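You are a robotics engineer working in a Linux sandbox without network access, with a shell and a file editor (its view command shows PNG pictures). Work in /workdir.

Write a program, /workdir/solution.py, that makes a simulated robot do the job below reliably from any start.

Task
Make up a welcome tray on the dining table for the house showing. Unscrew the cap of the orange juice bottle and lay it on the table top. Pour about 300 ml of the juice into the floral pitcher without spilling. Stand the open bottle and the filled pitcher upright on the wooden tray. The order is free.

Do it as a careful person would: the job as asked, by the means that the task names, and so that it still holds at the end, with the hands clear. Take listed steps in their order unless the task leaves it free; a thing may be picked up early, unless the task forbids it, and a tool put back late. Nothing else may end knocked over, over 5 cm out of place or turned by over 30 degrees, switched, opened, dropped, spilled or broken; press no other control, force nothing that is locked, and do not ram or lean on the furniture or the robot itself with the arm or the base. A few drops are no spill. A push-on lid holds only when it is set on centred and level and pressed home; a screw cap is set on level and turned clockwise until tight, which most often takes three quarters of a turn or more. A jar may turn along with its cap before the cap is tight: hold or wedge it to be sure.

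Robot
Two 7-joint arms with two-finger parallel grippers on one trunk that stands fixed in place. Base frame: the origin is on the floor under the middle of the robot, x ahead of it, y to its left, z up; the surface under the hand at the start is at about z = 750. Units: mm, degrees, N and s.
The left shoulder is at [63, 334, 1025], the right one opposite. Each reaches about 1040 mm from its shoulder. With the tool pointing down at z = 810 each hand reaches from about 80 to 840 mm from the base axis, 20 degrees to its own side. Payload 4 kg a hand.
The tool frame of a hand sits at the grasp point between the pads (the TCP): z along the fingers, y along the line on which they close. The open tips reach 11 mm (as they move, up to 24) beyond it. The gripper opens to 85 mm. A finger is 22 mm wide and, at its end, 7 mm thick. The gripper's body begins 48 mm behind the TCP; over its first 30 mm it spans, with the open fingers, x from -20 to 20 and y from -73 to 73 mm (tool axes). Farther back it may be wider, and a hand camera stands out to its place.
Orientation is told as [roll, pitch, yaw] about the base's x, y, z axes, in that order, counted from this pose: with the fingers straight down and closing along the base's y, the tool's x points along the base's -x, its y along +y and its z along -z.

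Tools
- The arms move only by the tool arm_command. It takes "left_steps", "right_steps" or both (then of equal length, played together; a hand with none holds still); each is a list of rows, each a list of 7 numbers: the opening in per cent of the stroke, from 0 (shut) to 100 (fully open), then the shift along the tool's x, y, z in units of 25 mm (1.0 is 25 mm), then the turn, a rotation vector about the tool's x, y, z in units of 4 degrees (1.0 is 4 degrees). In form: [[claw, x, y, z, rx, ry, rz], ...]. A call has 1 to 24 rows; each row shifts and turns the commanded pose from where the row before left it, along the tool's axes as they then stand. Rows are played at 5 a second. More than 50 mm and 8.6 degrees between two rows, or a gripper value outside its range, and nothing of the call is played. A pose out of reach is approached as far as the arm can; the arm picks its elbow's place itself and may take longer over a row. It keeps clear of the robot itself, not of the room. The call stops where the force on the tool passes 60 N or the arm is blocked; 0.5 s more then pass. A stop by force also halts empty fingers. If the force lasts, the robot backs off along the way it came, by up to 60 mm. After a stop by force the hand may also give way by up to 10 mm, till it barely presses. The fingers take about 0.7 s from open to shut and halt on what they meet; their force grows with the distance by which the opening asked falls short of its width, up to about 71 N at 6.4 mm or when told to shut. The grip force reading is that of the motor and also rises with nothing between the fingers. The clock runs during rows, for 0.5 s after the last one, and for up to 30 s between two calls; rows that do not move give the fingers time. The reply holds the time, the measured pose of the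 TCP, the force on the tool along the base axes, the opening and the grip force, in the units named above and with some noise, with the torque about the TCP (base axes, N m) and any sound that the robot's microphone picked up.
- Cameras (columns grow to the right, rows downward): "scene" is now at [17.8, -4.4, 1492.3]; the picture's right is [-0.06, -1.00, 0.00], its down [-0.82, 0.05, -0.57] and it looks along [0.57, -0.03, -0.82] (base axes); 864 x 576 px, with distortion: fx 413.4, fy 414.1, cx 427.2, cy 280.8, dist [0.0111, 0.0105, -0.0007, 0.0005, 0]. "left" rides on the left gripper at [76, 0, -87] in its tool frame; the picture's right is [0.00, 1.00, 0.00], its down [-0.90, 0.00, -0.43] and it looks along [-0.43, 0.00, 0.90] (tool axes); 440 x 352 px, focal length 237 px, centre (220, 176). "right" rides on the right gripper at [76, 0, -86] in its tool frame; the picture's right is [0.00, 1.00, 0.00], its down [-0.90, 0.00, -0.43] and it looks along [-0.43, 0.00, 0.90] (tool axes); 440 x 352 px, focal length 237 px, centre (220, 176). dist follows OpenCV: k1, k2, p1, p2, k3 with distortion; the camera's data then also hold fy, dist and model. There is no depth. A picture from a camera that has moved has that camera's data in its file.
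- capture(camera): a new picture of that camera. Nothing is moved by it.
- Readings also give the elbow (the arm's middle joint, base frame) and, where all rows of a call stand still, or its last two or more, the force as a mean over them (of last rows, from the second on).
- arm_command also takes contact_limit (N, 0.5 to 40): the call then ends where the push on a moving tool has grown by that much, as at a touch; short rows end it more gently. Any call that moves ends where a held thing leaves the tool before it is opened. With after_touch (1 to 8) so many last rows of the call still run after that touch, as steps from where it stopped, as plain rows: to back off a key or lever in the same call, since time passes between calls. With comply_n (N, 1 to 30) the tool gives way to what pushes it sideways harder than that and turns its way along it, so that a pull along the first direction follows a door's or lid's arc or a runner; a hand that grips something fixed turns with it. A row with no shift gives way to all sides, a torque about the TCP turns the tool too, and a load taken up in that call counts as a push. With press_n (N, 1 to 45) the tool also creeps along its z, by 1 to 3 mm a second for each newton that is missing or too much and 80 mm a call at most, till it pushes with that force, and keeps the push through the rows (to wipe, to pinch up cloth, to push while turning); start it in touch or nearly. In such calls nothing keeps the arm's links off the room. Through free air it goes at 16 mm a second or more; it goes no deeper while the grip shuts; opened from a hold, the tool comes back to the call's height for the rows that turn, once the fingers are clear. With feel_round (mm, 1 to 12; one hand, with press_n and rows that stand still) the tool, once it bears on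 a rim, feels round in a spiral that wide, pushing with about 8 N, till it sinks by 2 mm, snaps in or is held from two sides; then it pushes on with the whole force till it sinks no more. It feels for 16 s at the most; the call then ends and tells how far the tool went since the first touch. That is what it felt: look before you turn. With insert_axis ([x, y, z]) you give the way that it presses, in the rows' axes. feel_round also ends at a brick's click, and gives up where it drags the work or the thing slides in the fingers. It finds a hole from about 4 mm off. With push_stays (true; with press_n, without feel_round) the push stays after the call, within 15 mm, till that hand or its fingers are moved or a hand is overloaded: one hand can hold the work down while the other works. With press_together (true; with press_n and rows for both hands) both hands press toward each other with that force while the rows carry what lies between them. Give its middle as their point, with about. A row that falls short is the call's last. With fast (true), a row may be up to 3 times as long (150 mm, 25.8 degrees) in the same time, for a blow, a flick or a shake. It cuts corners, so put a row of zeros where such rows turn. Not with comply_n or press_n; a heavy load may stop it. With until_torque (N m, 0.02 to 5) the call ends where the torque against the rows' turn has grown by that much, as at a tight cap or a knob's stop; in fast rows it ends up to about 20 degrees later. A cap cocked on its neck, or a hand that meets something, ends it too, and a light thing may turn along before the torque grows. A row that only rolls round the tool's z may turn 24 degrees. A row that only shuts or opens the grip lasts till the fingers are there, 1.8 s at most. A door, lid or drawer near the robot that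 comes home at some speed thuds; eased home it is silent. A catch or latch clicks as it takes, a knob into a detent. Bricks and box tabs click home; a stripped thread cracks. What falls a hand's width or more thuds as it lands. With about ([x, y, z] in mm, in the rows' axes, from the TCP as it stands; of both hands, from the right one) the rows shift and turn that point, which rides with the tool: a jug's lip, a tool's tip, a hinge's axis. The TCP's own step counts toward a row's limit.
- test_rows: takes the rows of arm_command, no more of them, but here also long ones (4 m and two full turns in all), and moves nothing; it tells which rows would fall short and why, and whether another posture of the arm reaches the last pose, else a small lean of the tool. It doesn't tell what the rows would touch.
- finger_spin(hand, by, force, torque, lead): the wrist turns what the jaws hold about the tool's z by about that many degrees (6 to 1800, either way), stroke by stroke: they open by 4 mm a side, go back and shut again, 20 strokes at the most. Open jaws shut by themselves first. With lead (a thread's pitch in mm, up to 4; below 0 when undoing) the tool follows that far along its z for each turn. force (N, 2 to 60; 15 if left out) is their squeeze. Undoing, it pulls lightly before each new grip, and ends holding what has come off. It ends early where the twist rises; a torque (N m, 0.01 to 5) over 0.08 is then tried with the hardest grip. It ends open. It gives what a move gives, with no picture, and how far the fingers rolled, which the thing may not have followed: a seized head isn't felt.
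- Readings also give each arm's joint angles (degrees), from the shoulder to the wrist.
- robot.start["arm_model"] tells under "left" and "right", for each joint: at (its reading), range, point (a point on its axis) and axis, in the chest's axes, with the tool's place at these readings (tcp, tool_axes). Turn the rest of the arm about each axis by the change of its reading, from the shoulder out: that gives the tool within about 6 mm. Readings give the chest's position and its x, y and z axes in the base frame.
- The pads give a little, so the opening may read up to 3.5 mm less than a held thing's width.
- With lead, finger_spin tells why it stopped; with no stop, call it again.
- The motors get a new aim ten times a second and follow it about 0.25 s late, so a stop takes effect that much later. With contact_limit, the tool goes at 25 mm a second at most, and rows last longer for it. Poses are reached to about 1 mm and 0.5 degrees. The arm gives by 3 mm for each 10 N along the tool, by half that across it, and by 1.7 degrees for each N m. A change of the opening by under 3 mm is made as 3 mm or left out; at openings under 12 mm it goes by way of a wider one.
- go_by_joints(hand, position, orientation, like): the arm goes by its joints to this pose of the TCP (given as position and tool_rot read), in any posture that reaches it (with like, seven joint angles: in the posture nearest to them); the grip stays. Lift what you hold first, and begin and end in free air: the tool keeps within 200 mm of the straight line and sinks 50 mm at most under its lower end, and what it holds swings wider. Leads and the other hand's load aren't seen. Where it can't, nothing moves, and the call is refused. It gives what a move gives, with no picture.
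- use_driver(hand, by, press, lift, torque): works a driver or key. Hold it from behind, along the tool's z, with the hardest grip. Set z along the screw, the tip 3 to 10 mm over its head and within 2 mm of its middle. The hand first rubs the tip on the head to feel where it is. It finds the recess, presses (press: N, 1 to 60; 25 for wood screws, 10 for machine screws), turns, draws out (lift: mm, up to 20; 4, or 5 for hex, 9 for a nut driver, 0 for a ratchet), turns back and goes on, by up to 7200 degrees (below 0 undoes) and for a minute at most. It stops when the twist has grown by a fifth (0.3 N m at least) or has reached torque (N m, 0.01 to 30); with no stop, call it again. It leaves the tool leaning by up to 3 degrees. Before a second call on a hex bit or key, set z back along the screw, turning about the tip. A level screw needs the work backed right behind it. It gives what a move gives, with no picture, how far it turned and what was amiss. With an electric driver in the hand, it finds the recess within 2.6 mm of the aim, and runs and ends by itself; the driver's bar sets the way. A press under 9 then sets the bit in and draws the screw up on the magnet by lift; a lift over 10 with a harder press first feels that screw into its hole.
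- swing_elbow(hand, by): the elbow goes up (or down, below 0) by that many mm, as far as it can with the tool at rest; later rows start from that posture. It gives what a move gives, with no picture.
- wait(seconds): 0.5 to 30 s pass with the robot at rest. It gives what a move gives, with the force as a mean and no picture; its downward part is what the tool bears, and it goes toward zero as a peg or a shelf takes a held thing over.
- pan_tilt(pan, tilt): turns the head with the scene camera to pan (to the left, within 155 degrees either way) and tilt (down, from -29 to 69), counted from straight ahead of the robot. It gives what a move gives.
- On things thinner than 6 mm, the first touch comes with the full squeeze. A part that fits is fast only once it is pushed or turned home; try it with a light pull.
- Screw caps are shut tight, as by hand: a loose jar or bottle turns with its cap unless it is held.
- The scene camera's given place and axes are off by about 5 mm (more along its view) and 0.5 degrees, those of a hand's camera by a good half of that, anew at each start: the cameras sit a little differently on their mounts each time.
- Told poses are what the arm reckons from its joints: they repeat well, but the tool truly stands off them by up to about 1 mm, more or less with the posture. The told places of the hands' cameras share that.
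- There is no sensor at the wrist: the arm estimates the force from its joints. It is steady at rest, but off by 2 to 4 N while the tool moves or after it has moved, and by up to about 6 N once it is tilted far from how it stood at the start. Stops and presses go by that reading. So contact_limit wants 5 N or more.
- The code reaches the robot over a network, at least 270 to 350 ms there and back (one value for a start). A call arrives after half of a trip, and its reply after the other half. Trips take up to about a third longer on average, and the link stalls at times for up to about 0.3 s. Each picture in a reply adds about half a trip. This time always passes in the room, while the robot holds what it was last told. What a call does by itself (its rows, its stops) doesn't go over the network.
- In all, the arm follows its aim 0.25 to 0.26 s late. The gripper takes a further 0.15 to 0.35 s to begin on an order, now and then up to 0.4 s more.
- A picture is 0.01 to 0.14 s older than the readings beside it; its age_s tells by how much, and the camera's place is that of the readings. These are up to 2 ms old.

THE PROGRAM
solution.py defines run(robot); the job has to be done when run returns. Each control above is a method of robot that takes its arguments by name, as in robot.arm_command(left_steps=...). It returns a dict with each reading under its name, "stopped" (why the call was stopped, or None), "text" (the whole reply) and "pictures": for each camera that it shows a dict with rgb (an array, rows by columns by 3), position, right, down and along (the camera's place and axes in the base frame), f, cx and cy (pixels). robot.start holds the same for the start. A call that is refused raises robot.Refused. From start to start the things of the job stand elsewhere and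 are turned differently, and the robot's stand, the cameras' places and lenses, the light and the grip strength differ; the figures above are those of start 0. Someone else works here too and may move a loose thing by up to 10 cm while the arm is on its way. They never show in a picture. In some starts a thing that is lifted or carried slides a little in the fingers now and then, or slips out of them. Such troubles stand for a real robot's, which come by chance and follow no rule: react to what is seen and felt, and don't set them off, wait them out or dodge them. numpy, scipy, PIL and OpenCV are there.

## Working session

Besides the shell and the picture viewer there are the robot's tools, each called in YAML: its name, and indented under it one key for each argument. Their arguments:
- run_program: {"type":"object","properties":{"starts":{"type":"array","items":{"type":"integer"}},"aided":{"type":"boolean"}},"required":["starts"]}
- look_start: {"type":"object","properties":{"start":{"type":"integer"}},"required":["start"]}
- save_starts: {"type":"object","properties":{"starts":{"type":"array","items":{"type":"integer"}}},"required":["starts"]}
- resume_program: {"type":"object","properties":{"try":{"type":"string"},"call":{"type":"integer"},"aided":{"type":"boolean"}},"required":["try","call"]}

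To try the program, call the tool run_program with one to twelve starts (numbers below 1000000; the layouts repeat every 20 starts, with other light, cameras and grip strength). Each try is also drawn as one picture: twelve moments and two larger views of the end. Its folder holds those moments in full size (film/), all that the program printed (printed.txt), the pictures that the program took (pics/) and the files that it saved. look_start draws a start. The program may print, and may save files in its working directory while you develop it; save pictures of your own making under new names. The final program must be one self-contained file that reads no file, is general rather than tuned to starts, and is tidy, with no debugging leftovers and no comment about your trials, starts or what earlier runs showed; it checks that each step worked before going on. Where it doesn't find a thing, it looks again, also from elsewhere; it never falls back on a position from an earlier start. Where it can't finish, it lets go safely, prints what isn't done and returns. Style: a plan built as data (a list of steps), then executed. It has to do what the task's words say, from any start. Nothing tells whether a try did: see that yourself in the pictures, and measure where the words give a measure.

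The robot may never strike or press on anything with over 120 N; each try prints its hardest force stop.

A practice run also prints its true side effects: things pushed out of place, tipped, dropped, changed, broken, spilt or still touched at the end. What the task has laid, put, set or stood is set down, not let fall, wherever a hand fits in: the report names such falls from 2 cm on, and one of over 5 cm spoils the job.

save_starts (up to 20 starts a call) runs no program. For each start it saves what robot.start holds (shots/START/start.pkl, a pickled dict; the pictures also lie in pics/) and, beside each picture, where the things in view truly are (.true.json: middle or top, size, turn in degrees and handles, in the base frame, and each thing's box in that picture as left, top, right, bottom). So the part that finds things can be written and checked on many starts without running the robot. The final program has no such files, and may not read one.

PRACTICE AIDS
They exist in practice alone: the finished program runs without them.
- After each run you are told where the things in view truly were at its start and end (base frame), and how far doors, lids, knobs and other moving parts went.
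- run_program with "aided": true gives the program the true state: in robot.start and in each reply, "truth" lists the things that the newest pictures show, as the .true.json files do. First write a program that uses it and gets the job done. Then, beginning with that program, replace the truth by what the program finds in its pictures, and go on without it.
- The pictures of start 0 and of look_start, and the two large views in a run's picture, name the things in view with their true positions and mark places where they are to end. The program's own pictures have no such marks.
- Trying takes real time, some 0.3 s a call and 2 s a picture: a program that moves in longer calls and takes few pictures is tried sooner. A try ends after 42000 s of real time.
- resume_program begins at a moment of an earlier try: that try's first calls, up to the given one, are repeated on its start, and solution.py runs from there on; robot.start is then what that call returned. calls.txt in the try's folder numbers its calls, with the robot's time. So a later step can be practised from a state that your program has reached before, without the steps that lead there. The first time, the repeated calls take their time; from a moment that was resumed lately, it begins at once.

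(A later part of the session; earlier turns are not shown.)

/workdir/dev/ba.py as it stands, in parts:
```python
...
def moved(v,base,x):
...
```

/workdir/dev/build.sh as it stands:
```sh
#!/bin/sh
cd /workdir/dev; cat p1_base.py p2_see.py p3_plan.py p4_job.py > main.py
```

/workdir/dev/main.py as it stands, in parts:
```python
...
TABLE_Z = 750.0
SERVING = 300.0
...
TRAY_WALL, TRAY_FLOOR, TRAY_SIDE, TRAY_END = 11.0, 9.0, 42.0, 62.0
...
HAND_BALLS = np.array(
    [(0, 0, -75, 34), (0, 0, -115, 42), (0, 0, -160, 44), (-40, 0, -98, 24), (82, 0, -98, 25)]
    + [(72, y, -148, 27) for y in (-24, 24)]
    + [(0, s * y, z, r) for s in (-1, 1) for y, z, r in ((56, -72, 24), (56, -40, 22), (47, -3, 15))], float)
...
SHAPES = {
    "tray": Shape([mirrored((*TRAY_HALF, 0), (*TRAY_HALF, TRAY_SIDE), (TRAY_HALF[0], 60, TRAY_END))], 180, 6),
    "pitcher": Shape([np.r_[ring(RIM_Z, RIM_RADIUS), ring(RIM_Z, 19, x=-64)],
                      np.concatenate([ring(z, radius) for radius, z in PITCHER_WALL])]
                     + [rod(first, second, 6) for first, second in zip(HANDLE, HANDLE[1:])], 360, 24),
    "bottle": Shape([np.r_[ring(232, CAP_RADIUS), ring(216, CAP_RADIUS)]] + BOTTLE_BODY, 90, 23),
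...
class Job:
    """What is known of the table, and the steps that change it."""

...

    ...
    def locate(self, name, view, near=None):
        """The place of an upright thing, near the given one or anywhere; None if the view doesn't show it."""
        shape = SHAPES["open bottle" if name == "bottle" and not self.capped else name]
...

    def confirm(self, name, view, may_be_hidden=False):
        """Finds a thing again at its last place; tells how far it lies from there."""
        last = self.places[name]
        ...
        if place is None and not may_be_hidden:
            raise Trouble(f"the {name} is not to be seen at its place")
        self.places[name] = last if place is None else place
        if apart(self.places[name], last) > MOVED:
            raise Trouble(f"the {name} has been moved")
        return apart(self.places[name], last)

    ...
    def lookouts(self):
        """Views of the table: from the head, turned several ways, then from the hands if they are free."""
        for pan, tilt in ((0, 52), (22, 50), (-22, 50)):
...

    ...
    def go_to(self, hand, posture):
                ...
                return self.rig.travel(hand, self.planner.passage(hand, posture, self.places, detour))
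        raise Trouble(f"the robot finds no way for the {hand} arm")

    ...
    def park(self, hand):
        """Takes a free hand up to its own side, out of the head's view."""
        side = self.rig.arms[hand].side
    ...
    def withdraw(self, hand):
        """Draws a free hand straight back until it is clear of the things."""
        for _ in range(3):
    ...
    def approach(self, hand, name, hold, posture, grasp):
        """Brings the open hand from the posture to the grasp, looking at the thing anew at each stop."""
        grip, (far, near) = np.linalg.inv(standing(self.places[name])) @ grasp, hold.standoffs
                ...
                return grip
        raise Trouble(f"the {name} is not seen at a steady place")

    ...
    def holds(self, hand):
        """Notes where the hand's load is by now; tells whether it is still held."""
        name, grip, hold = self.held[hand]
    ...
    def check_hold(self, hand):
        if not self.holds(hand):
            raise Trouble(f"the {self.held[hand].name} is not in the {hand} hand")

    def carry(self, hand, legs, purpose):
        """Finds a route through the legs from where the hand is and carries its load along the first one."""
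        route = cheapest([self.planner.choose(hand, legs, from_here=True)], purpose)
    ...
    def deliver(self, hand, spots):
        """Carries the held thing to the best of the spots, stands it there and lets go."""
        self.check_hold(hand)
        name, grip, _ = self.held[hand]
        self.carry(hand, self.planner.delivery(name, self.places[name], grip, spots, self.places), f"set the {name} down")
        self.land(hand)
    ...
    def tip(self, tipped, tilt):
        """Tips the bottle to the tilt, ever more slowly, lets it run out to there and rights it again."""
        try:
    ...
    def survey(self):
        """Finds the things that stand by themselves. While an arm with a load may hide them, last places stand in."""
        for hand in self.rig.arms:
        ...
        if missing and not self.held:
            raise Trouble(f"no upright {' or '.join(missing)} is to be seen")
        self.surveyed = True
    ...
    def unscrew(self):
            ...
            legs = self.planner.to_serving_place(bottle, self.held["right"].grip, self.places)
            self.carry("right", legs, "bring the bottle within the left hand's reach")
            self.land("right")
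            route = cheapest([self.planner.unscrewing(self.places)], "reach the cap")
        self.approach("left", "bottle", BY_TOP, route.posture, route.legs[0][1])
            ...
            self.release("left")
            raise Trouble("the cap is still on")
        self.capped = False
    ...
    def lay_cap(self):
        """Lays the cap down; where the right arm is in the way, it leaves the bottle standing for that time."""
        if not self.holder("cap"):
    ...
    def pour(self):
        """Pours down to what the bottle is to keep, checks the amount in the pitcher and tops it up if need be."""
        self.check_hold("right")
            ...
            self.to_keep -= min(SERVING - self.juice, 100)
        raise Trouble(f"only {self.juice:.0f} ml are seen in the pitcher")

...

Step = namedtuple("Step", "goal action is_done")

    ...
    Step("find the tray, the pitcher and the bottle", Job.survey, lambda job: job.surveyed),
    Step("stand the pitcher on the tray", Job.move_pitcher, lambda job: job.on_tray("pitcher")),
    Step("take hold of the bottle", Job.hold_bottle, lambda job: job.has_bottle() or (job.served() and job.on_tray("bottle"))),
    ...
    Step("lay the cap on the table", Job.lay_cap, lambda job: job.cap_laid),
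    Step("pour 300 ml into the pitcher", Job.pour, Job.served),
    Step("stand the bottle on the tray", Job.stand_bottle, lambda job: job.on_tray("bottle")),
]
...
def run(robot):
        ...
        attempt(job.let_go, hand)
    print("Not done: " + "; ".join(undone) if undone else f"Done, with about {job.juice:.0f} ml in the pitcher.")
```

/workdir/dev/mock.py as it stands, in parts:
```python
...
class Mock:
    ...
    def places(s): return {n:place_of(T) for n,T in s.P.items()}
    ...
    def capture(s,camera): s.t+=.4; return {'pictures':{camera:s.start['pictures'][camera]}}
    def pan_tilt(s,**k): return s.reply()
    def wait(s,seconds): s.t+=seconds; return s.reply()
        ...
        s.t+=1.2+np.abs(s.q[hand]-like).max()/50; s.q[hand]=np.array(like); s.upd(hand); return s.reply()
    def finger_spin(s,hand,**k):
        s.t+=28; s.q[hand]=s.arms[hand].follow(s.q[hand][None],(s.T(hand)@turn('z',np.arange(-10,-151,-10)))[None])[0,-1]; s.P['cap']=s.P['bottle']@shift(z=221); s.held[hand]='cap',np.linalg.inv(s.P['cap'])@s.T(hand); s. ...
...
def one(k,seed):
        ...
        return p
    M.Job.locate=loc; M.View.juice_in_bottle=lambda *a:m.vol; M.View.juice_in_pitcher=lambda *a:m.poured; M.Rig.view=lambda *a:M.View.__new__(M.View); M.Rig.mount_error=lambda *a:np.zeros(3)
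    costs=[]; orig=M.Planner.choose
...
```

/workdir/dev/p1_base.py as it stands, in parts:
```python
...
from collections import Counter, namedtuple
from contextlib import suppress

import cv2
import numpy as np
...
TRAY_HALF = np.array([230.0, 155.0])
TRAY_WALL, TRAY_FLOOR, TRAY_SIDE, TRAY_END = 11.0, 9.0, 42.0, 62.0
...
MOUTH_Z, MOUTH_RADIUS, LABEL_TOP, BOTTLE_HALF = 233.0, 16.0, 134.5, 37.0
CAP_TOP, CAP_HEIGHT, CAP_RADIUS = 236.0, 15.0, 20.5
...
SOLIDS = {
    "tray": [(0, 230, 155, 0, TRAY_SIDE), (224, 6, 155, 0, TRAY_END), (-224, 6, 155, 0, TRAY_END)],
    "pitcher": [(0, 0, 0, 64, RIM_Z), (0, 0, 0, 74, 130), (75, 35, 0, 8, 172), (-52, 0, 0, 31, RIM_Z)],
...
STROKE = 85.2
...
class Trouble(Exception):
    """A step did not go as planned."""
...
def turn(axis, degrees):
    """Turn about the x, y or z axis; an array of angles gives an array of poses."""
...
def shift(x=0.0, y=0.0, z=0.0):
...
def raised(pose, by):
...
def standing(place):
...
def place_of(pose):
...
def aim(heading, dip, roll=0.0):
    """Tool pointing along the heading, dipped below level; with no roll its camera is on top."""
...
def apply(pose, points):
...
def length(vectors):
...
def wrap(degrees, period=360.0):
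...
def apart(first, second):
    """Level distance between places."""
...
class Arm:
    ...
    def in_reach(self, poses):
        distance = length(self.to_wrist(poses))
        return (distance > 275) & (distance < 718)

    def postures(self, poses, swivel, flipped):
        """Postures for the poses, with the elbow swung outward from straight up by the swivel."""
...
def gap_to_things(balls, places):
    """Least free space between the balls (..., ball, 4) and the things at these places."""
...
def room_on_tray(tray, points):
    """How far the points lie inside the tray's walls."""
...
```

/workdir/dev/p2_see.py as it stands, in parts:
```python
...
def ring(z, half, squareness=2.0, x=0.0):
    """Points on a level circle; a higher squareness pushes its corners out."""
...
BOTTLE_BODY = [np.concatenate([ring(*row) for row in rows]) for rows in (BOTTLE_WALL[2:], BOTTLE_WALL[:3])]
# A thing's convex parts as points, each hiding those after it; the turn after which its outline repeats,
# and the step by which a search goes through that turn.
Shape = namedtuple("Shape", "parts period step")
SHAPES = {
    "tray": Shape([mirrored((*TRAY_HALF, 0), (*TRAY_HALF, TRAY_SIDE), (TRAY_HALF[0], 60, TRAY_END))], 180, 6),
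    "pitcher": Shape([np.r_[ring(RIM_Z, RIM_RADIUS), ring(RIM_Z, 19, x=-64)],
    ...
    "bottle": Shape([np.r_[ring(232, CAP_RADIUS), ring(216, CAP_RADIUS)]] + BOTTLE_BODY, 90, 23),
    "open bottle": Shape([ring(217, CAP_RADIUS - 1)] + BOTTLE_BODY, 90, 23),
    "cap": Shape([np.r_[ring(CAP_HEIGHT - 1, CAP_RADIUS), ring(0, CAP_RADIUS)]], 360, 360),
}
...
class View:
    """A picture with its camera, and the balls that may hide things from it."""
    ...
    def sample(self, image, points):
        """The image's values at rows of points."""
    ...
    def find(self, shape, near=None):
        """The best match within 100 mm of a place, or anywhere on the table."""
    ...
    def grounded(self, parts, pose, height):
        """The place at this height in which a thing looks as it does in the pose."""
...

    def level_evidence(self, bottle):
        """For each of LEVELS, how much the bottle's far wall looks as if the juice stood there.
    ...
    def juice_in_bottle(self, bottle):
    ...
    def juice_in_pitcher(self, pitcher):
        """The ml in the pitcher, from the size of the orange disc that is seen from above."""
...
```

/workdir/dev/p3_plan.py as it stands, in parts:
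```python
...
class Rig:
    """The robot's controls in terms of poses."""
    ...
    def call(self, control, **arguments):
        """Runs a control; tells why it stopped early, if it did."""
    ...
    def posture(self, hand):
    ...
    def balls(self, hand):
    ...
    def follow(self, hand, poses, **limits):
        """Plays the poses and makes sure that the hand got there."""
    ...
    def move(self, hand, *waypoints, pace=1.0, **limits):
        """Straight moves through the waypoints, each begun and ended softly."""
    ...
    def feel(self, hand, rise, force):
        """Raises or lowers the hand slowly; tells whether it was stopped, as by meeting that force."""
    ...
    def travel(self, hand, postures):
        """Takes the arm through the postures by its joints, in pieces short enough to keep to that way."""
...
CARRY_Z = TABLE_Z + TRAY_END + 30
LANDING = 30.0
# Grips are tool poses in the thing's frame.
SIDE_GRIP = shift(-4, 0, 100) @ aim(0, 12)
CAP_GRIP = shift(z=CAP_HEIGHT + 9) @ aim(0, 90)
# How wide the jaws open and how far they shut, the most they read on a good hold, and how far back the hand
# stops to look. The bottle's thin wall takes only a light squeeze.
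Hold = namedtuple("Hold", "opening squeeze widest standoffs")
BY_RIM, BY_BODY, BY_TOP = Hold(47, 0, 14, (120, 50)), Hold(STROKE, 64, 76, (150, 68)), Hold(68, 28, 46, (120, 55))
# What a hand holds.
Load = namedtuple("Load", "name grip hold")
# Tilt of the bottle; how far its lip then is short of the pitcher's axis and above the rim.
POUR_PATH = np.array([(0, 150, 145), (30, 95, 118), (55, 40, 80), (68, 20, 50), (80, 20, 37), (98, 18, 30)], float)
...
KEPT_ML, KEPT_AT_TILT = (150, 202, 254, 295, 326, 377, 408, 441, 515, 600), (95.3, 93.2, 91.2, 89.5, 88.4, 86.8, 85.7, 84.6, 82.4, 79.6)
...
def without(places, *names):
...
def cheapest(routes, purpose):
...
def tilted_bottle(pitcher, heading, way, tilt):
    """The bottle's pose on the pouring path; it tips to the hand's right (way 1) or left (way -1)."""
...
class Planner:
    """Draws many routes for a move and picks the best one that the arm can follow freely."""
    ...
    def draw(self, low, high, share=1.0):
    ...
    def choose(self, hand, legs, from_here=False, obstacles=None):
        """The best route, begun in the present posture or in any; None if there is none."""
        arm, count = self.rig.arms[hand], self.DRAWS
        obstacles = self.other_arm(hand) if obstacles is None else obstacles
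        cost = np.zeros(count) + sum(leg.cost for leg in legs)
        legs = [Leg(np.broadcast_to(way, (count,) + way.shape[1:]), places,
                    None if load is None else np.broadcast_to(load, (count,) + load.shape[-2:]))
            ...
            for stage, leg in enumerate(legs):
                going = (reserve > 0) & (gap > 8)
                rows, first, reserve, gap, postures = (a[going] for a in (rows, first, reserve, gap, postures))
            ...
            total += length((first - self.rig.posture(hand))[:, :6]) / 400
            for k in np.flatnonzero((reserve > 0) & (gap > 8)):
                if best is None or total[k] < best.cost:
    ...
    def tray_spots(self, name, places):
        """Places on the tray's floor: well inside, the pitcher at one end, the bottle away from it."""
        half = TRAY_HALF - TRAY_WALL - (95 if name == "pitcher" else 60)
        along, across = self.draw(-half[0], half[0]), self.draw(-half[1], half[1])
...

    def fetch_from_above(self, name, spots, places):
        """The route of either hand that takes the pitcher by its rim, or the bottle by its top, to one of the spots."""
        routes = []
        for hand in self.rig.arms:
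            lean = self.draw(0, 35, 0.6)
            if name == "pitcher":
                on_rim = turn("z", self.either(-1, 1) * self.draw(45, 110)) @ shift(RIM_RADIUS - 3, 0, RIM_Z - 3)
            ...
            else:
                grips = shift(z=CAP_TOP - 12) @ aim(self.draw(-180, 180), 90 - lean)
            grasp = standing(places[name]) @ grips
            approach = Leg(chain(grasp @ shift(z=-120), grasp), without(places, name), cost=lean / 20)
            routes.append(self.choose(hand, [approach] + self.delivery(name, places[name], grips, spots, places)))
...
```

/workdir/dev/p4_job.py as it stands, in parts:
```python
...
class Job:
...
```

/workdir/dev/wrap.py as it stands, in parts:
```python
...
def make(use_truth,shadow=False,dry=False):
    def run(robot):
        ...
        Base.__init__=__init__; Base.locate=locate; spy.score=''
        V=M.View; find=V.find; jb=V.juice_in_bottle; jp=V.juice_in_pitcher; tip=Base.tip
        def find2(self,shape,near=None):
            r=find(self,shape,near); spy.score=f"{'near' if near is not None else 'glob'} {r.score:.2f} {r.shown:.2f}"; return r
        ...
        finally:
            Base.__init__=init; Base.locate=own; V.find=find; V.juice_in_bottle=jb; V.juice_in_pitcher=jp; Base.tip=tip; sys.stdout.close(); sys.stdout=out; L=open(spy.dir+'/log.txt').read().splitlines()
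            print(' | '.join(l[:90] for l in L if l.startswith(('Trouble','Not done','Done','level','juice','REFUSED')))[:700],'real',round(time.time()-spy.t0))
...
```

```bash
cd /workdir/dev; mkdir -p ../keep/c5; cp p?_*.py ../keep/c5/; python3 - <<'EOF'
import re
def sub(f, a, b):
    s=open(f).read(); assert s.count(a)==1,(f,a,s.count(a)); open(f,'w').write(s.replace(a,b))
# p1
sub('p1_base.py','from contextlib import suppress\n','from contextlib import suppress\nfrom dataclasses import dataclass\n')
sub('p1_base.py','(distance > 275) & (distance < 718)','(distance > 255) & (distance < 724)')
# p2
sub('p2_see.py','''# A thing's convex parts as points, each hiding those after it; the turn after which its outline repeats,
# and the step by which a search goes through that turn.
Shape = namedtuple("Shape", "parts period step")''','''# A thing's convex parts as points, each hiding those after it; the turn after which its outline repeats, the step
# by which a search goes through that turn, and the scores from which a match counts near its last place and anywhere.
Shape = namedtuple("Shape", "parts period step near anywhere", defaults=[0.40, 0.53])''')
sub('p2_see.py','(TRAY_HALF[0], 60, TRAY_END))], 180, 6),','(TRAY_HALF[0], 60, TRAY_END))], 180, 6, 0.47, 0.60),')
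sub('p2_see.py','ring(0, CAP_RADIUS)]], 360, 360),','ring(0, CAP_RADIUS)]], 360, 360, 0.68, 0.75),')
sub('p2_see.py','''    def level_evidence(self, bottle):''','''    def label(self, bottle):
        """The level edges on the bottle's near face, in rows of 1 mm from the height of 55 mm up."""
        across = np.linspace(-26, 26, 27)
        face = np.column_stack([-BOTTLE_HALF * (1 - np.abs(across / BOTTLE_HALF) ** 3.3) ** (1 / 3.3), across, 0 * across])
        wall = self.sample(self.logs, apply(bottle @ shift(z=np.arange(55, 155)), face))
        return np.tanh((wall[3:] - wall[:-3]) / 0.3)

    def slide(self, bottle, label):
        """How far the bottle has slid down since its label was noted; the most that it can if the label is not found."""
        scores = cv2.matchTemplate(self.label(bottle), label[50:87], cv2.TM_CCORR_NORMED)[:, 0]
        return 50.0 - scores.argmax() if scores.max() > 0.3 else 45.0

    def level_evidence(self, bottle):''')
# p3
sub('p3_plan.py','LANDING = 30.0','LANDING = 45.0')
sub('p3_plan.py','''# How wide the jaws open and how far they shut, the most they read on a good hold, and how far back the hand
# stops to look. The bottle's thin wall takes only a light squeeze.
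Hold = namedtuple("Hold", "opening squeeze widest standoffs")
BY_RIM, BY_BODY, BY_TOP = Hold(47, 0, 14, (120, 50)), Hold(STROKE, 64, 76, (150, 68)), Hold(68, 28, 46, (120, 55))
# What a hand holds.
Load = namedtuple("Load", "name grip hold")
''','''# How wide the jaws open and how far they shut, the most they read on a good hold, how far the thing can slide and
# still be held, and how far back the hand stops to look. The bottle's thin wall takes only a light squeeze.
Hold = namedtuple("Hold", "opening squeeze widest depth standoffs")
BY_RIM = Hold(47, 0, 14, 26, (120, 50))
BY_BODY = Hold(STROKE, 64, 76, 50, (150, 68))
BY_TOP = Hold(68, 28, 46, 30, (120, 55))
''')
sub('p3_plan.py','''        arm, count = self.rig.arms[hand], self.DRAWS
''','''        arm, count = self.rig.arms[hand], self.DRAWS
        # A route that is planned ahead keeps some margin in hand for when it is planned again with the thing held.
        least_reserve, least_gap = (-4, 6) if from_here else (0, 8)
''')
sub('p3_plan.py','going = (reserve > 0) & (gap > 8)','going = (reserve > least_reserve) & (gap > least_gap)')
sub('p3_plan.py','np.flatnonzero((reserve > 0) & (gap > 8))','np.flatnonzero((reserve > least_reserve) & (gap > least_gap))')
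sub('p3_plan.py','(95 if name == "pitcher" else 60)','(95 if name == "pitcher" else 70)')
sub('p3_plan.py','''        """The route of either hand that takes the pitcher by its rim, or the bottle by its top, to one of the spots."""
        routes = []
        for hand in self.rig.arms:
            lean = self.draw(0, 35, 0.6)
''','''        """The route of either hand that takes a thing by its rim or its top to one of the spots."""
        routes = []
        for hand in self.rig.arms:
            lean = self.draw(0, 35, 0.6)
''')
sub('p3_plan.py','''            else:
                grips = shift(z=CAP_TOP - 12) @ aim(self.draw(-180, 180), 90 - lean)
''','''            elif name == "bottle":
                grips = shift(z=CAP_TOP - 12) @ aim(self.draw(-180, 180), 90 - lean)
            else:
                grips = turn("z", self.draw(-180, 180)) @ CAP_GRIP
''')
sub('p1_base.py','''    "tray": [(0, 230, 155, 0, TRAY_SIDE), (224, 6, 155, 0, TRAY_END), (-224, 6, 155, 0, TRAY_END)],''','''    "tray": [(0, 230, 155, 0, TRAY_SIDE), (224, 6, 155, 0, TRAY_END), (-224, 6, 155, 0, TRAY_END)],''')
EOF
grep -n "cap" ../data/012_start208/log.txt | head -20; ls ../runs/012_start208; 
```

```text
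7:  6 capture scene
14:  9 capture left
17:  11 capture left
20:  13 capture left
23:  15 capture left
31:  22 capture scene
40:  29 capture scene
47:  32 capture right
50:  34 capture right
53:  36 capture right
56:  38 capture right
64:  45 capture scene
73:  52 capture scene
82:  57 capture right
85:  59 capture right
88:  61 capture right
91:  63 capture right
95:  66 capture right
97:Next: unscrew the cap
100:  69 capture left
calls.txt
film
film.png
pics
printed.txt
solution.py
```

```bash
cd /workdir; grep -n -A28 "Next: lay the cap" data/012_start208/log.txt | head -34 | cut -c1-220; echo; grep -n "Trouble\|MOVED\|held bottle" data/012_start209/log.txt | cut -c1-230 | head -40
```

```text
118:Next: lay the cap on the table
119-  83 t=198 arm_co l p=[ 447  -37 1048] w=40.5/60 F=[ 0.6 -1.3  3.8] T=[ 1.2 -1.8  0.1] held cap off=[0.1 0.2 0.5] tilt=0
120-  84 t=201 arm_co l p=[ 534  -33 1048] w=40.5/61 F=[-0.3 -1.5  2.4] T=[ 1.  -2.2 -0.7] held cap off=[-0.4 -0.2 -0.2] tilt=0
121-  85 t=203 arm_co l p=[622 -32 912] w=40.0/59 F=[-0.5 -1.6  4. ] T=[-0.6 -4.1  0.6] held cap off=[-0.7 -0.3  0.7] tilt=0
122-  86 t=205 arm_co l p=[619 -30 804] w=40.0/1 F=[-0.3 -1.6  4. ] T=[ 2.1 -3.3  0.1] held cap off=[-0.4 -0.6 -9.1] tilt=4
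123-Trouble: the cap is not in the left hand
124-  87 t=207 arm_co l p=[620 -30 804] w=67.5/0 F=[ 1.6 -0.9  4.5] T=[0.2 0.  0.7]
125-  88 t=208 arm_co l p=[620 -30 860] w=67.5/0 F=[ 0.3 -2.   1.5] T=[ 3.6 -2.4  0. ]
126-Next: find the tray, the pitcher and the bottle
127-  89 t=211 go_by_ l p=[ 560  283 1115] w=67.5/0 F=[ 0.1 -1.8  1.2] T=[ 0.8 -2.3 -0.2]
128-  90 t=213 go_by_ l p=[ 289  500 1180] w=67.5/0 F=[-0.1 -3.4  2.8] T=[ 5.2 -2.3 -1.3]
129-  91 t=214 pan_ti r p=[448 -40 850] w=67.2/25 F=[-0.8 -0.7 -2.6] T=[ 3.2 -1.6 -2.1] held bottle off=[-0.4  0.3  0.5] tilt=0
130-  92 capture scene
131-     see tray near 0.72 1.00 err [ 0.8 -8.2  0.   0.1]
132-     see pitcher near 0.73 1.00 err [-2.4 -9.3  0.  -3.5]
133:Next: lay the cap on the table
134-Trouble: the cap is lost
135-Next: find the tray, the pitcher and the bottle
136-  93 t=217 pan_ti r p=[448 -40 850] w=67.2/26 F=[-0.8 -0.6 -2.6] T=[ 3.3 -1.6 -2.1] held bottle off=[-0.4  0.3  0.5] tilt=0
137-  94 capture scene
138-     see tray near 0.72 1.00 err [ 0.6 -8.   0.   0.1]
139-     see pitcher near 0.73 1.00 err [-2.3 -9.4  0.  -3.5]
140:Next: lay the cap on the table
141-Trouble: the cap is lost
142-Next: find the tray, the pitcher and the bottle
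143-  95 t=219 pan_ti r p=[448 -40 850] w=67.2/26 F=[-0.6 -0.6 -2.6] T=[ 3.2 -1.6 -1.8] held bottle off=[-0.4  0.3  0.5] tilt=0
144-  96 capture scene
145-     see tray near 0.72 1.00 err [ 0.8 -8.1  0.   0.1]
146-     see pitcher near 0.73 1.00 err [-2.2 -9.3  0.  -3.5]
147:Next: lay the cap on the table
148-Trouble: the cap is lost
149-Next: find the tray, the pitcher and the bottle
150-  97 t=221 pan_ti r p=[448 -40 850] w=67.2/26 F=[-0.9 -0.5 -2.6] T=[ 3.3 -1.6 -2.4] held bottle off=[-0.4  0.3  0.5] tilt=0
151-  98 capture scene

30:Trouble: the right hand did not get through: stopped in row 5 (right hand): the held thing left the tool; the commanded pose is now the measured one
61:Trouble: the right hand did not get through: stopped in row 6 (right hand): the held thing left the tool; the commanded pose is now the measured one
123:  82 t=176 arm_co r p=[395 -26 850] w=66.8/30 F=[ 0.  -0.6  3.1] T=[ 0.1 -0.8  2.6] held bottle off=[-1.2  0.3  0.2] tilt=0
162:  111 t=266 pan_ti r p=[396 -26 850] w=66.8/30 F=[1.3 0.5 0.8] T=[-1.6 -1.7  0.9] held bottle off=[-1.4  0.3  0.1] tilt=0
167:  113 t=269 arm_co r p=[396 -26 942] w=67.2/26 F=[-1.6  0.2 -6.5] T=[-1.7 -1.1 -2. ] held bottle off=[ -3.5  -0.  -32.2] tilt=0
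168:  114 t=271 arm_co r p=[413  49 942] w=67.2/26 F=[-0.9  0.  -7.2] T=[-3.3 -2.2 -0.8] held bottle off=[ -2.7  -0.  -32.9] tilt=0
169:  115 t=273 arm_co r p=[430 122 956] w=67.2/27 F=[ 0.9  0.5 -8. ] T=[0.1 1.  0.8] held bottle off=[ -2.8  -0.2 -32.5] tilt=0
175:  119 t=287 arm_co r p=[428 130 957] w=67.2/28 F=[ 0.7  1.  -6.3] T=[-0.7 -3.8  2.6] held bottle off=[ -3.   -0.4 -37.3] tilt=44
176:  120 t=291 arm_co r p=[429 131 958] w=66.8/29 F=[ 0.4  0.2 -6.1] T=[-3.  -2.1  2.1] held bottle off=[ -3.3  -0.6 -37.5] tilt=1
181:  124 t=302 arm_co r p=[429 130 957] w=66.8/30 F=[ 0.8  0.  -6.9] T=[-3.1 -0.9  2. ] held bottle off=[ -3.1   0.3 -36.9] tilt=0
182:  125 t=305 arm_co r p=[594  34 959] w=66.8/29 F=[ 1.4  0.3 -5.1] T=[-3.  -0.5  2.4] held bottle off=[ -3.3   0.  -37.2] tilt=0
183:  126 t=308 arm_co r p=[764 132 953] w=66.8/30 F=[ 1.4  0.2 -7. ] T=[0.4 0.7 1.2] held bottle off=[ -3.6  -0.2 -37.5] tilt=1
184:  127 t=310 arm_co r p=[763 132 896] w=66.8/30 F=[0.5 0.9 2.7] T=[1.5 0.5 0.4] held bottle off=[ -3.3   0.1 -36.6] tilt=0
187:  129 t=313 arm_co r p=[763 132 896] w=66.8/29 F=[ 1.3  1.5 -3.3] T=[0.7 0.1 0.4] STOP stopped in row 6 (right hand): touch held bottle off=[ -2.9   0.1 -36.5] tilt=0
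188:  130 t=314 arm_co r p=[763 132 896] w=66.8/29 F=[ 1.4  1.4 -3. ] T=[3.4 0.  1.8] STOP stopped in row 4 (right hand): touch held bottle off=[ -3.1   0.1 -36.6] tilt=0
189:  131 t=316 arm_co r p=[763 132 896] w=66.8/29 F=[ 1.   0.9 -2.2] T=[2.4 1.2 2.3] STOP stopped in row 5 (right hand): touch held bottle off=[ -2.9   0.1 -36.6] tilt=0
190:  132 t=318 arm_co r p=[763 132 896] w=66.8/29 F=[ 0.4 -0.1 -2.4] T=[2.8 1.1 1.4] STOP stopped in row 5 (right hand): touch held bottle off=[ -2.8   0.1 -36.6] tilt=0
191:Trouble: the bottle found no footing
193:  133 t=320 pan_ti r p=[763 132 896] w=66.8/29 F=[ 0.  -0.5 -4.1] T=[1.8 0.3 1.4] held bottle off=[ -2.7   0.1 -36.5] tilt=0
198:  135 t=322 arm_co r p=[763 133 941] w=66.8/29 F=[ 0.4  0.1 -6.9] T=[ 0.7 -0.8  0. ] held bottle off=[ -2.7   0.1 -36.6] tilt=1
199:  136 t=323 arm_co r p=[762 137 942] w=66.8/29 F=[ 2.2 -0.2 -6.4] T=[-0.4  0.8  2. ] held bottle off=[ -3.4  -0.4 -37. ] tilt=0
200:  137 t=325 arm_co r p=[762 143 942] w=66.8/29 F=[ 1.6 -0.2 -6.8] T=[-0.4  0.3  1.4] held bottle off=[ -3.4   0.3 -37.6] tilt=0
201:  138 t=326 arm_co r p=[762 142 896] w=66.8/30 F=[1.5 1.3 3.1] T=[1.2 1.6 0.6] held bottle off=[ -2.7   0.3 -36.5] tilt=0
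204:  140 t=329 arm_co r p=[762 141 896] w=66.8/30 F=[ 1.2  0.9 -2. ] T=[-0.6  1.   1.5] STOP stopped in row 5 (right hand): touch held bottle off=[ -3.5  -0.1 -36.5] tilt=0
205:  141 t=330 arm_co r p=[761 141 896] w=66.8/30 F=[ 2.2  0.8 -0.5] T=[-2.4  0.1  3. ] STOP stopped in row 4 (right hand): touch held bottle off=[ -3.2  -0.3 -36.5] tilt=0
206:  142 t=332 arm_co r p=[761 141 896] w=66.8/30 F=[ 2.5  0.3 -0.9] T=[-0.1  1.7  2.3] STOP stopped in row 4 (right hand): touch held bottle off=[ -3.2  -0.3 -36.5] tilt=0
207:  143 t=334 arm_co r p=[761 141 896] w=66.8/30 F=[ 3.1  2.3 -1.5] T=[2.5 0.3 2. ] STOP stopped in row 4 (right hand): touch held bottle off=[ -3.5   0.5 -36.5] tilt=0
208:Trouble: the bottle found no footing
210:  144 t=335 pan_ti r p=[761 142 896] w=66.8/29 F=[ 2.8  2.  -3.5] T=[1.9 0.8 2.7] held bottle off=[ -3.4  -0.3 -36.6] tilt=0
215:  146 t=338 arm_co r p=[761 142 941] w=66.8/29 F=[ 2.  -0.3 -8.7] T=[0.7 0.5 2.6] held bottle off=[ -2.5  -0.2 -36.5] tilt=1
216:  147 t=340 arm_co r p=[762 144 941] w=66.8/30 F=[ 2.   0.  -7.3] T=[-0.6  1.3  3.1] held bottle off=[ -3.4  -0.5 -36.9] tilt=0
217:  148 t=341 arm_co r p=[762 148 943] w=66.8/30 F=[ 1.7  1.3 -7.9] T=[1.2 1.1 2.2] held bottle off=[ -3.2  -0.2 -36.9] tilt=0
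218:  149 t=342 arm_co r p=[764 147 896] w=66.8/30 F=[0.9 0.8 4.7] T=[0.5 0.9 2.2] held bottle off=[ -3.1  -0.1 -36.2] tilt=0
221:  151 t=345 arm_co r p=[764 146 896] w=66.8/29 F=[ 1.2  2.7 -1.9] T=[-0.2  1.   0.8] STOP stopped in row 5 (right hand): touch held bottle off=[ -2.6   0.3 -36.2] tilt=0
222:  152 t=347 arm_co r p=[764 147 896] w=66.8/30 F=[ 1.4  2.2 -2.3] T=[2.  1.3 0.2] STOP stopped in row 5 (right hand): touch held bottle off=[ -2.6   0.1 -36.2] tilt=0
223:  153 t=349 arm_co r p=[764 146 896] w=66.8/29 F=[ 1.7  1.2 -2.5] T=[ 1.5 -0.2  0.7] STOP stopped in row 5 (right hand): touch held bottle off=[ -2.5   0.1 -36.2] tilt=0
224:  154 t=350 arm_co r p=[764 146 896] w=66.8/30 F=[ 1.9  1.6 -2.2] T=[ 2.3 -0.6  1.6] STOP stopped in row 4 (right hand): touch held bottle off=[ -2.6   0.3 -36.3] tilt=0
225:Trouble: the bottle found no footing
227:  155 t=352 pan_ti r p=[764 147 896] w=66.8/30 F=[ 2.   1.6 -4. ] T=[ 1.9 -0.4  1.4] held bottle off=[ -2.7   0.2 -36.4] tilt=0
232:  157 t=354 arm_co r p=[763 146 941] w=66.8/29 F=[ 1.9  0.9 -7.3] T=[0.2 0.8 1.8] held bottle off=[ -3.1   0.2 -36.7] tilt=0
```

```bash
cd /workdir/dev; cat > p4_job.py <<'EOF'


# ---------------------------------------------------------------- the job

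# A thing that is seen this far from its last place has been moved.
MOVED = 35.0


@dataclass
class Load:
    """What a hand holds, whether it rests on the ground, and, for a sound hold on the bottle, its label as gripped."""
    name: str
    grip: np.ndarray
    hold: Hold
    stands: bool = True
    label: np.ndarray = None


class Job:
    """What is known of the table, and the steps that change it."""

    def __init__(self, robot):
        self.rig = Rig(robot)
        self.planner = Planner(self.rig)
        self.places, self.held = {}, {}
        self.surveyed, self.capped, self.cap_laid, self.shifted = False, True, False, False
        self.juice, self.to_keep = 0.0, None

    # -- looking

    def ground(self, name, place):
        over_tray = name != "tray" and "tray" in self.places and room_on_tray(self.places["tray"], place) > 0
        return TABLE_Z + TRAY_FLOOR * over_tray

    def locate(self, name, view, near=None):
        """The place of an upright thing, near the given one or anywhere; None if the view doesn't show it."""
        shape = SHAPES["open bottle" if name == "bottle" and not self.capped else name]
        score, pose, _ = view.find(shape, near)
        place = view.grounded(shape.parts, pose, self.ground(name, view.grounded(shape.parts, pose, TABLE_Z)))
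        if near is None:
            return place if score > shape.anywhere else None
        place[3] = near[3] + wrap(place[3] - near[3], shape.period)
        as_expected = apart(place, near) < 10
        return place if score + 0.07 * as_expected > shape.near else None

    def confirm(self, name, view, may_be_hidden=False):
        """Finds a thing again at its last place; tells how far it lies from there."""
        last = self.places[name]
        place = self.locate(name, view, last)
        if place is None and not may_be_hidden:
            raise Trouble(f"the {name} is not to be seen at its place")
        self.places[name] = last if place is None else place
        if apart(self.places[name], last) > MOVED:
            raise Trouble(f"the {name} has been moved")
        return apart(self.places[name], last)

    def spot(self, name, view):
        """Tells whether a view from afar shows a thing, and notes its place unless that is much the same as before."""
        last = self.places.get(name)
        place = None if last is None else self.locate(name, view, last)
        if place is None and not self.held:
            place = self.locate(name, view)
        if place is not None and (last is None or apart(place, last) > 25 or place[2] != last[2]):
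            self.places[name] = place
            self.planner.on_table += [place[:2]] * (last is None)
        return place is not None

    def lookouts(self):
        """Views of the table: from the head, turned several ways, then from the hands if they are free."""
        for pan, tilt in ((0, 52), (22, 50), (-22, 50)):
            self.rig.call("pan_tilt", pan=pan, tilt=tilt)
            yield self.rig.view("scene")
        for hand, arm in self.rig.arms.items():
            for side in () if self.held else (230, -30):
                self.rest(hand, shift(430, side * arm.side, 1170) @ aim(0, 100))
                yield self.rig.view(hand)
            self.park(hand)

    def holder(self, name):
        return next((hand for hand, load in self.held.items() if load.name == name), None)

    def has_bottle(self):
        return "right" in self.held and self.held["right"].label is not None

    def served(self):
        return self.juice > SERVING - 35

    def on_tray(self, name):
        stands = {"tray", name} <= set(self.places) and not self.holder(name)
        return stands and room_on_tray(self.places["tray"], self.places[name]) > 20

    # -- moving

    def go_to(self, hand, posture):
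        for detour in (False, True, True):
            with suppress(Refusal):
                return self.rig.travel(hand, self.planner.passage(hand, posture, self.places, detour))
        raise Trouble(f"the robot finds no way for the {hand} arm")

    def rest(self, hand, pose):
        self.go_to(hand, self.rig.arms[hand].postures(pose[None], np.array([10.0]), False)[0])

    def park(self, hand):
        """Takes a free hand up to its own side, out of the head's view."""
        side = self.rig.arms[hand].side
        pose = shift(290, 500 * side, 1180) @ aim(40 * side, 90)
        if hand not in self.held and length((pose - self.rig.pose(hand))[:3, 3]) > 20:
            self.rest(hand, pose)

    def withdraw(self, hand):
        """Draws a free hand straight back until it is clear of the things."""
        for _ in range(3):
            if gap_to_things(self.rig.balls(hand)[-len(HAND_BALLS):], self.places) < 45:
                self.rig.move(hand, self.rig.pose(hand) @ shift(z=-55), pace=0.5)

    def approach(self, hand, name, hold, posture, grasp):
        """Brings the open hand from the posture to the grasp, looking at the thing anew at each stop."""
        grip, (far, near) = np.linalg.inv(standing(self.places[name])) @ grasp, hold.standoffs
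        self.rig.grip(hand, hold.opening)
        self.go_to(hand, posture)
        self.confirm(name, self.rig.view(hand))
        for stop, standoff in enumerate((far, near, near, near, near)):
            self.rig.move(hand, standing(self.places[name]) @ grip @ shift(z=-standoff), pace=0.7)
            if self.confirm(name, self.rig.view(hand)) < 2.5 and stop > 1:
                self.rig.move(hand, standing(self.places[name]) @ grip, pace=0.2, contact_limit=12)
                return grip
        raise Trouble(f"the {name} is not seen at a steady place")

    def take(self, name, hold, route):
        grip = self.approach(route.hand, name, hold, route.posture, route.legs[0][-1])
        self.held[route.hand] = Load(name, grip, hold)
        self.rig.grip(route.hand, hold.squeeze)
        self.check_hold(route.hand)

    def holds(self, hand):
        """Notes where the hand's load is by now; tells whether it is still held."""
        load = self.held[hand]
        self.places[load.name] = place_of(self.rig.pose(hand) @ np.linalg.inv(load.grip))
        return self.rig.grips(hand, load.hold.widest)

    def check_hold(self, hand):
        if not self.holds(hand):
            raise Trouble(f"the {self.held[hand].name} is not in the {hand} hand")

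    def check_slide(self, load):
        """Allows for a small slide of the bottle in the fingers; after a large one it has to be gripped anew."""
        slide = self.rig.view("right").slide(self.rig.pose("right") @ np.linalg.inv(SIDE_GRIP), load.label)
        load.grip = raised(SIDE_GRIP, slide)
        if slide > 12:
            load.label = None
            raise Trouble("the bottle has slid in the fingers")

    def carry(self, hand, legs, purpose):
        """Finds a route through the legs from where the hand is and carries its load along the first one."""
        load, route = self.held[hand], cheapest([self.planner.choose(hand, legs, from_here=True)], purpose)
        load.stands = False
        for waypoint in route.legs[0][1:]:
            self.rig.move(hand, waypoint, pace=0.6)
            self.check_hold(hand)
            if load.label is not None and not self.served():
                self.check_slide(load)
        return route

    def land(self, hand):
        """Lowers the held thing until it stands. A touch above the expected height counts once it is felt again."""
        load = self.held[hand]
        self.confirm("tray", self.rig.view("scene"), may_be_hidden=True)
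        ground = self.ground(load.name, self.places[load.name])
        height = self.places[load.name][2] - ground
        for _ in range(6):
            touched = self.rig.feel(hand, -12 - max(height, 0), 7)
            self.check_hold(hand)
            before, height = height, self.places[load.name][2] - ground
            if touched and (height < 5 or (height < load.hold.depth and before - height < 2.5)):
                load.grip, load.stands = raised(load.grip, height), True
                return self.check_hold(hand)
        raise Trouble(f"the {load.name} found no footing")

    def release(self, hand):
        load = self.held.pop(hand)
        self.places[load.name][2] = self.ground(load.name, self.places[load.name])
        self.surveyed = False
        self.rig.grip(hand, load.hold.opening)
        self.withdraw(hand)

    def deliver(self, hand, spots):
        """Carries the held thing to the best of the spots, stands it there and lets go."""
        self.check_hold(hand)
        name, grip = self.held[hand].name, self.held[hand].grip
        self.carry(hand, self.planner.delivery(name, self.places[name], grip, spots, self.places), f"set the {name} down")
        self.land(hand)
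        self.release(hand)

    def transfer(self, name, hold, spots):
        """Takes a thing from above, unless it is held, and stands it on the best of the spots; tells which hand did."""
        if not self.holder(name):
            self.take(name, hold, self.planner.fetch_from_above(name, spots, self.places, self.held))
        hand = self.holder(name)
        self.deliver(hand, spots)
        return hand

    def tip(self, tipped, tilt):
        """Tips the bottle to the tilt, ever more slowly, lets it run out to there and rights it again."""
        self.rig.move("right", tipped(0), pace=0.6)
        try:
            tilts = np.r_[np.arange(0, 60, 3), np.arange(60, tilt - 6, 1.5), np.arange(tilt - 6, tilt, 0.5), tilt]
            self.rig.follow("right", tipped(tilts))
            self.rig.call("wait", seconds=5)
        finally:
            tilt = np.degrees(np.arccos(np.clip(self.rig.pose("right")[2, :3] @ SIDE_GRIP[2, :3], -1, 1)))
            self.rig.follow("right", tipped(np.r_[np.arange(tilt, 60, -2), np.arange(min(tilt, 60), 0, -3), 0]))

    # -- the steps

    def survey(self):
        """Finds the things that stand by themselves. While an arm with a load may hide them, last places stand in."""
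        for hand in self.rig.arms:
            self.park(hand)
        missing = [name for name in ("tray", "pitcher", "bottle") if not self.holder(name)]
        for view in self.lookouts():
            missing = [name for name in missing if not self.spot(name, view)]
            if not missing:
                break
        if missing and not self.held:
            raise Trouble(f"no upright {' or '.join(missing)} is to be seen")
        self.surveyed = True

    def move_pitcher(self):
        self.transfer("pitcher", BY_RIM, self.planner.tray_spots("pitcher", self.places))

    def hold_bottle(self):
        """Takes the bottle by its body and reads its level; where the right hand can't, first stands it elsewhere."""
        def onward(start):
            if self.served():
                return self.planner.delivery("bottle", start, SIDE_GRIP, self.planner.tray_spots("bottle", self.places), self.places)
            if self.capped and not self.planner.unscrewing(self.places):
                return self.planner.to_serving_place(start, SIDE_GRIP, self.places)
            return self.planner.pouring(start, SIDE_GRIP, self.places)[0]

        route = not self.holder("bottle") and self.planner.fetch_from_side(self.places, onward)
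        if not route or (route.cost > 7 and self.capped and not self.shifted):
            self.transfer("bottle", BY_TOP, self.planner.handy_spots(self.places))
            self.shifted = True
            return
        self.places["bottle"] = place_of(route.legs[0][-1] @ np.linalg.inv(SIDE_GRIP))
        self.take("bottle", BY_BODY, route)
        view, bottle = self.rig.view("right"), self.rig.pose("right") @ np.linalg.inv(SIDE_GRIP)
        self.held["right"].label = view.label(bottle)
        if self.to_keep is None:
            self.to_keep = view.juice_in_bottle(standing(self.places["bottle"])) - SERVING

    def unscrew(self):
        self.check_hold("right")
        route = self.held["right"].stands and self.planner.unscrewing(self.places)
        if not route:
            legs = self.planner.to_serving_place(self.places["bottle"], self.held["right"].grip, self.places)
            self.carry("right", legs, "bring the bottle within the left hand's reach")
            self.land("right")
            route = cheapest([self.planner.unscrewing(self.places)], "reach the cap")
        self.approach("left", "bottle", BY_TOP, route.posture, route.legs[0][1])
        for _ in range(3):
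            if self.rig.call("finger_spin", hand="left", by=-900, force=40, torque=3, lead=-3):
                break
        self.held["left"] = Load("cap", CAP_GRIP, BY_TOP)
        self.rig.grip("left", BY_TOP.squeeze)
        if self.rig.feel("left", 20, 15) and self.holds("left"):
            raise Trouble("the cap is still on")
        self.capped = self.held["left"].stands = False
        clear, unwinding = raised(self.rig.pose("left"), 25), (route.posture - self.rig.posture("left"))[6]
        self.rig.move("left", clear, clear @ turn("z", unwinding / 2), clear @ turn("z", unwinding), pace=1.1)
        self.check_hold("left")

    def lay_cap(self):
        """Lays the cap down; where the right arm is in the way, it leaves the bottle standing for that time."""
        spots = self.planner.table_spots("cap", self.places)
        if self.has_bottle():
            legs = self.planner.delivery("cap", self.places["cap"], CAP_GRIP, spots, self.places)
            if not self.planner.choose("left", legs, from_here=True):
                self.release("right")
                self.park("right")
        hand = self.transfer("cap", BY_TOP, spots)
        self.confirm("cap", self.rig.view(hand))
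        self.cap_laid = True

    def pour(self):
        """Pours down to what the bottle is to keep, checks the amount in the pitcher and tops it up if need be."""
        self.check_hold("right")
        load = self.held["right"]
        legs, choices = self.planner.pouring(self.places["bottle"], load.grip, self.places)
        route = self.carry("right", legs, "pour")
        heading, way = choices[route.draw]
        self.go_to("left", self.planner.watching(heading - 90 * way, route.legs[1], load.grip, self.places).posture)
        self.confirm("pitcher", self.rig.view("left"))
        for _ in range(3):
            self.tip(lambda tilts: tilted_bottle(self.places["pitcher"], heading, way, tilts) @ load.grip,
                     np.interp(self.to_keep, KEPT_ML, KEPT_AT_TILT))
            self.check_hold("right")
            self.juice = self.rig.view("left").juice_in_pitcher(self.places["pitcher"])
            if self.served():
                return self.park("left")
            self.to_keep -= min(SERVING - self.juice, 100)
        raise Trouble(f"only {self.juice:.0f} ml are seen in the pitcher")

    def stand_bottle(self):
        self.deliver(self.holder("bottle"), self.planner.tray_spots("bottle", self.places))

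    def retrieve_cap(self):
        """Looks for a cap that has slipped out of the fingers, picks it up and lays it down properly."""
        if not any(self.spot("cap", view) for view in self.lookouts()):
            raise Trouble("the cap is not to be seen")
        self.lay_cap()

    # -- after a trouble

    def recover(self, hand):
        """Frees a hand unless it bears a load, and has the table looked over again."""
        self.surveyed = False
        if hand not in self.held:
            self.withdraw(hand)
        elif not self.holds(hand) or self.held[hand].stands:
            self.release(hand)

    def let_go(self, hand):
        """Sets down what a hand still bears, on a free spot or else where it is, and takes the hand clear."""
        self.recover(hand)
        if hand in self.held:
            attempt(self.deliver, hand, self.planner.table_spots(self.held[hand].name, self.places))
            self.recover(hand)
        if hand in self.held:
            self.land(hand)
            self.release(hand)
        self.park(hand)


Step = namedtuple("Step", "goal action is_done")

# The first step that is not done comes next, so whatever a trouble undoes is done again.
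PLAN = [
    Step("find the tray, the pitcher and the bottle", Job.survey, lambda job: job.surveyed),
    Step("stand the pitcher on the tray", Job.move_pitcher, lambda job: job.on_tray("pitcher")),
    Step("take hold of the shut bottle", Job.hold_bottle, lambda job: job.has_bottle() or not job.capped),
    Step("unscrew the cap", Job.unscrew, lambda job: not job.capped),
    Step("put the cap down", Job.lay_cap, lambda job: not job.capped and not job.holder("cap")),
    Step("take hold of the open bottle", Job.hold_bottle,
         lambda job: (job.holder("bottle") or job.on_tray("bottle")) if job.served() else job.has_bottle()),
    Step("pour 300 ml into the pitcher", Job.pour, Job.served),
    Step("stand the bottle on the tray", Job.stand_bottle, lambda job: job.on_tray("bottle")),
    Step("see that the cap lies on the table", Job.retrieve_cap, lambda job: job.cap_laid),
]
MOST_STEPS, MOST_FAILURES = 60, 5


def attempt(action, *arguments):
    try:
        action(*arguments)
    except Trouble as trouble:
        print("Trouble:", trouble)
        return False
    return True


def run(robot):
    job, failures = Job(robot), Counter()
    for _ in range(MOST_STEPS):
        step = next((step for step in PLAN if not step.is_done(job)), None)
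        if step is None or failures[step] == MOST_FAILURES:
            break
        print("Next:", step.goal)
        if not attempt(step.action, job):
            failures[step] += 1
            for hand in job.rig.arms:
                attempt(job.recover, hand)
    undone = [step.goal for step in PLAN if not step.is_done(job)]
    for hand in job.rig.arms:
        attempt(job.let_go, hand)
    print("Not done: " + "; ".join(undone) if undone else f"Done, with about {job.juice:.0f} ml in the pitcher.")
EOF
python3 - <<'EOF'
def sub(f, a, b):
    s=open(f).read(); assert s.count(a)==1,(f,a,s.count(a)); open(f,'w').write(s.replace(a,b))
sub('p3_plan.py','''    def fetch_from_above(self, name, spots, places):
        """The route of either hand that takes a thing by its rim or its top to one of the spots."""
        routes = []
        for hand in self.rig.arms:
''','''    def fetch_from_above(self, name, spots, places, busy):
        """The route of a hand that is not busy, which takes a thing by its rim or its top to one of the spots."""
        routes = []
        for hand in without(self.rig.arms, *busy):
''')
sub('mock.py',"M.Rig.view=lambda *a:M.View.__new__(M.View);","M.Rig.view=lambda *a:M.View.__new__(M.View); M.View.label=lambda *a:0; M.View.slide=lambda *a:m.held['right'][1][2,3]-100;")
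sub('wrap.py',"tip=Base.tip\n","tip=Base.tip; sl=V.slide\n        def sl2(self,B,label):\n            c=cv2.matchTemplate(self.label(B),label[50:87],cv2.TM_CCORR_NORMED)[:,0]; r=sl(self,B,label); print(f'     slide {r} {c.max():.2f}'); return r\n        V.slide=sl2\n")
sub('wrap.py',"Base.tip=tip; sys.stdout","Base.tip=tip; V.slide=sl; sys.stdout")
EOF
sed -n 1,200p mock.py | grep -n "def arm_command" 
```

```text
50:    def arm_command(s,left_steps=None,right_steps=None,contact_limit=None):
```

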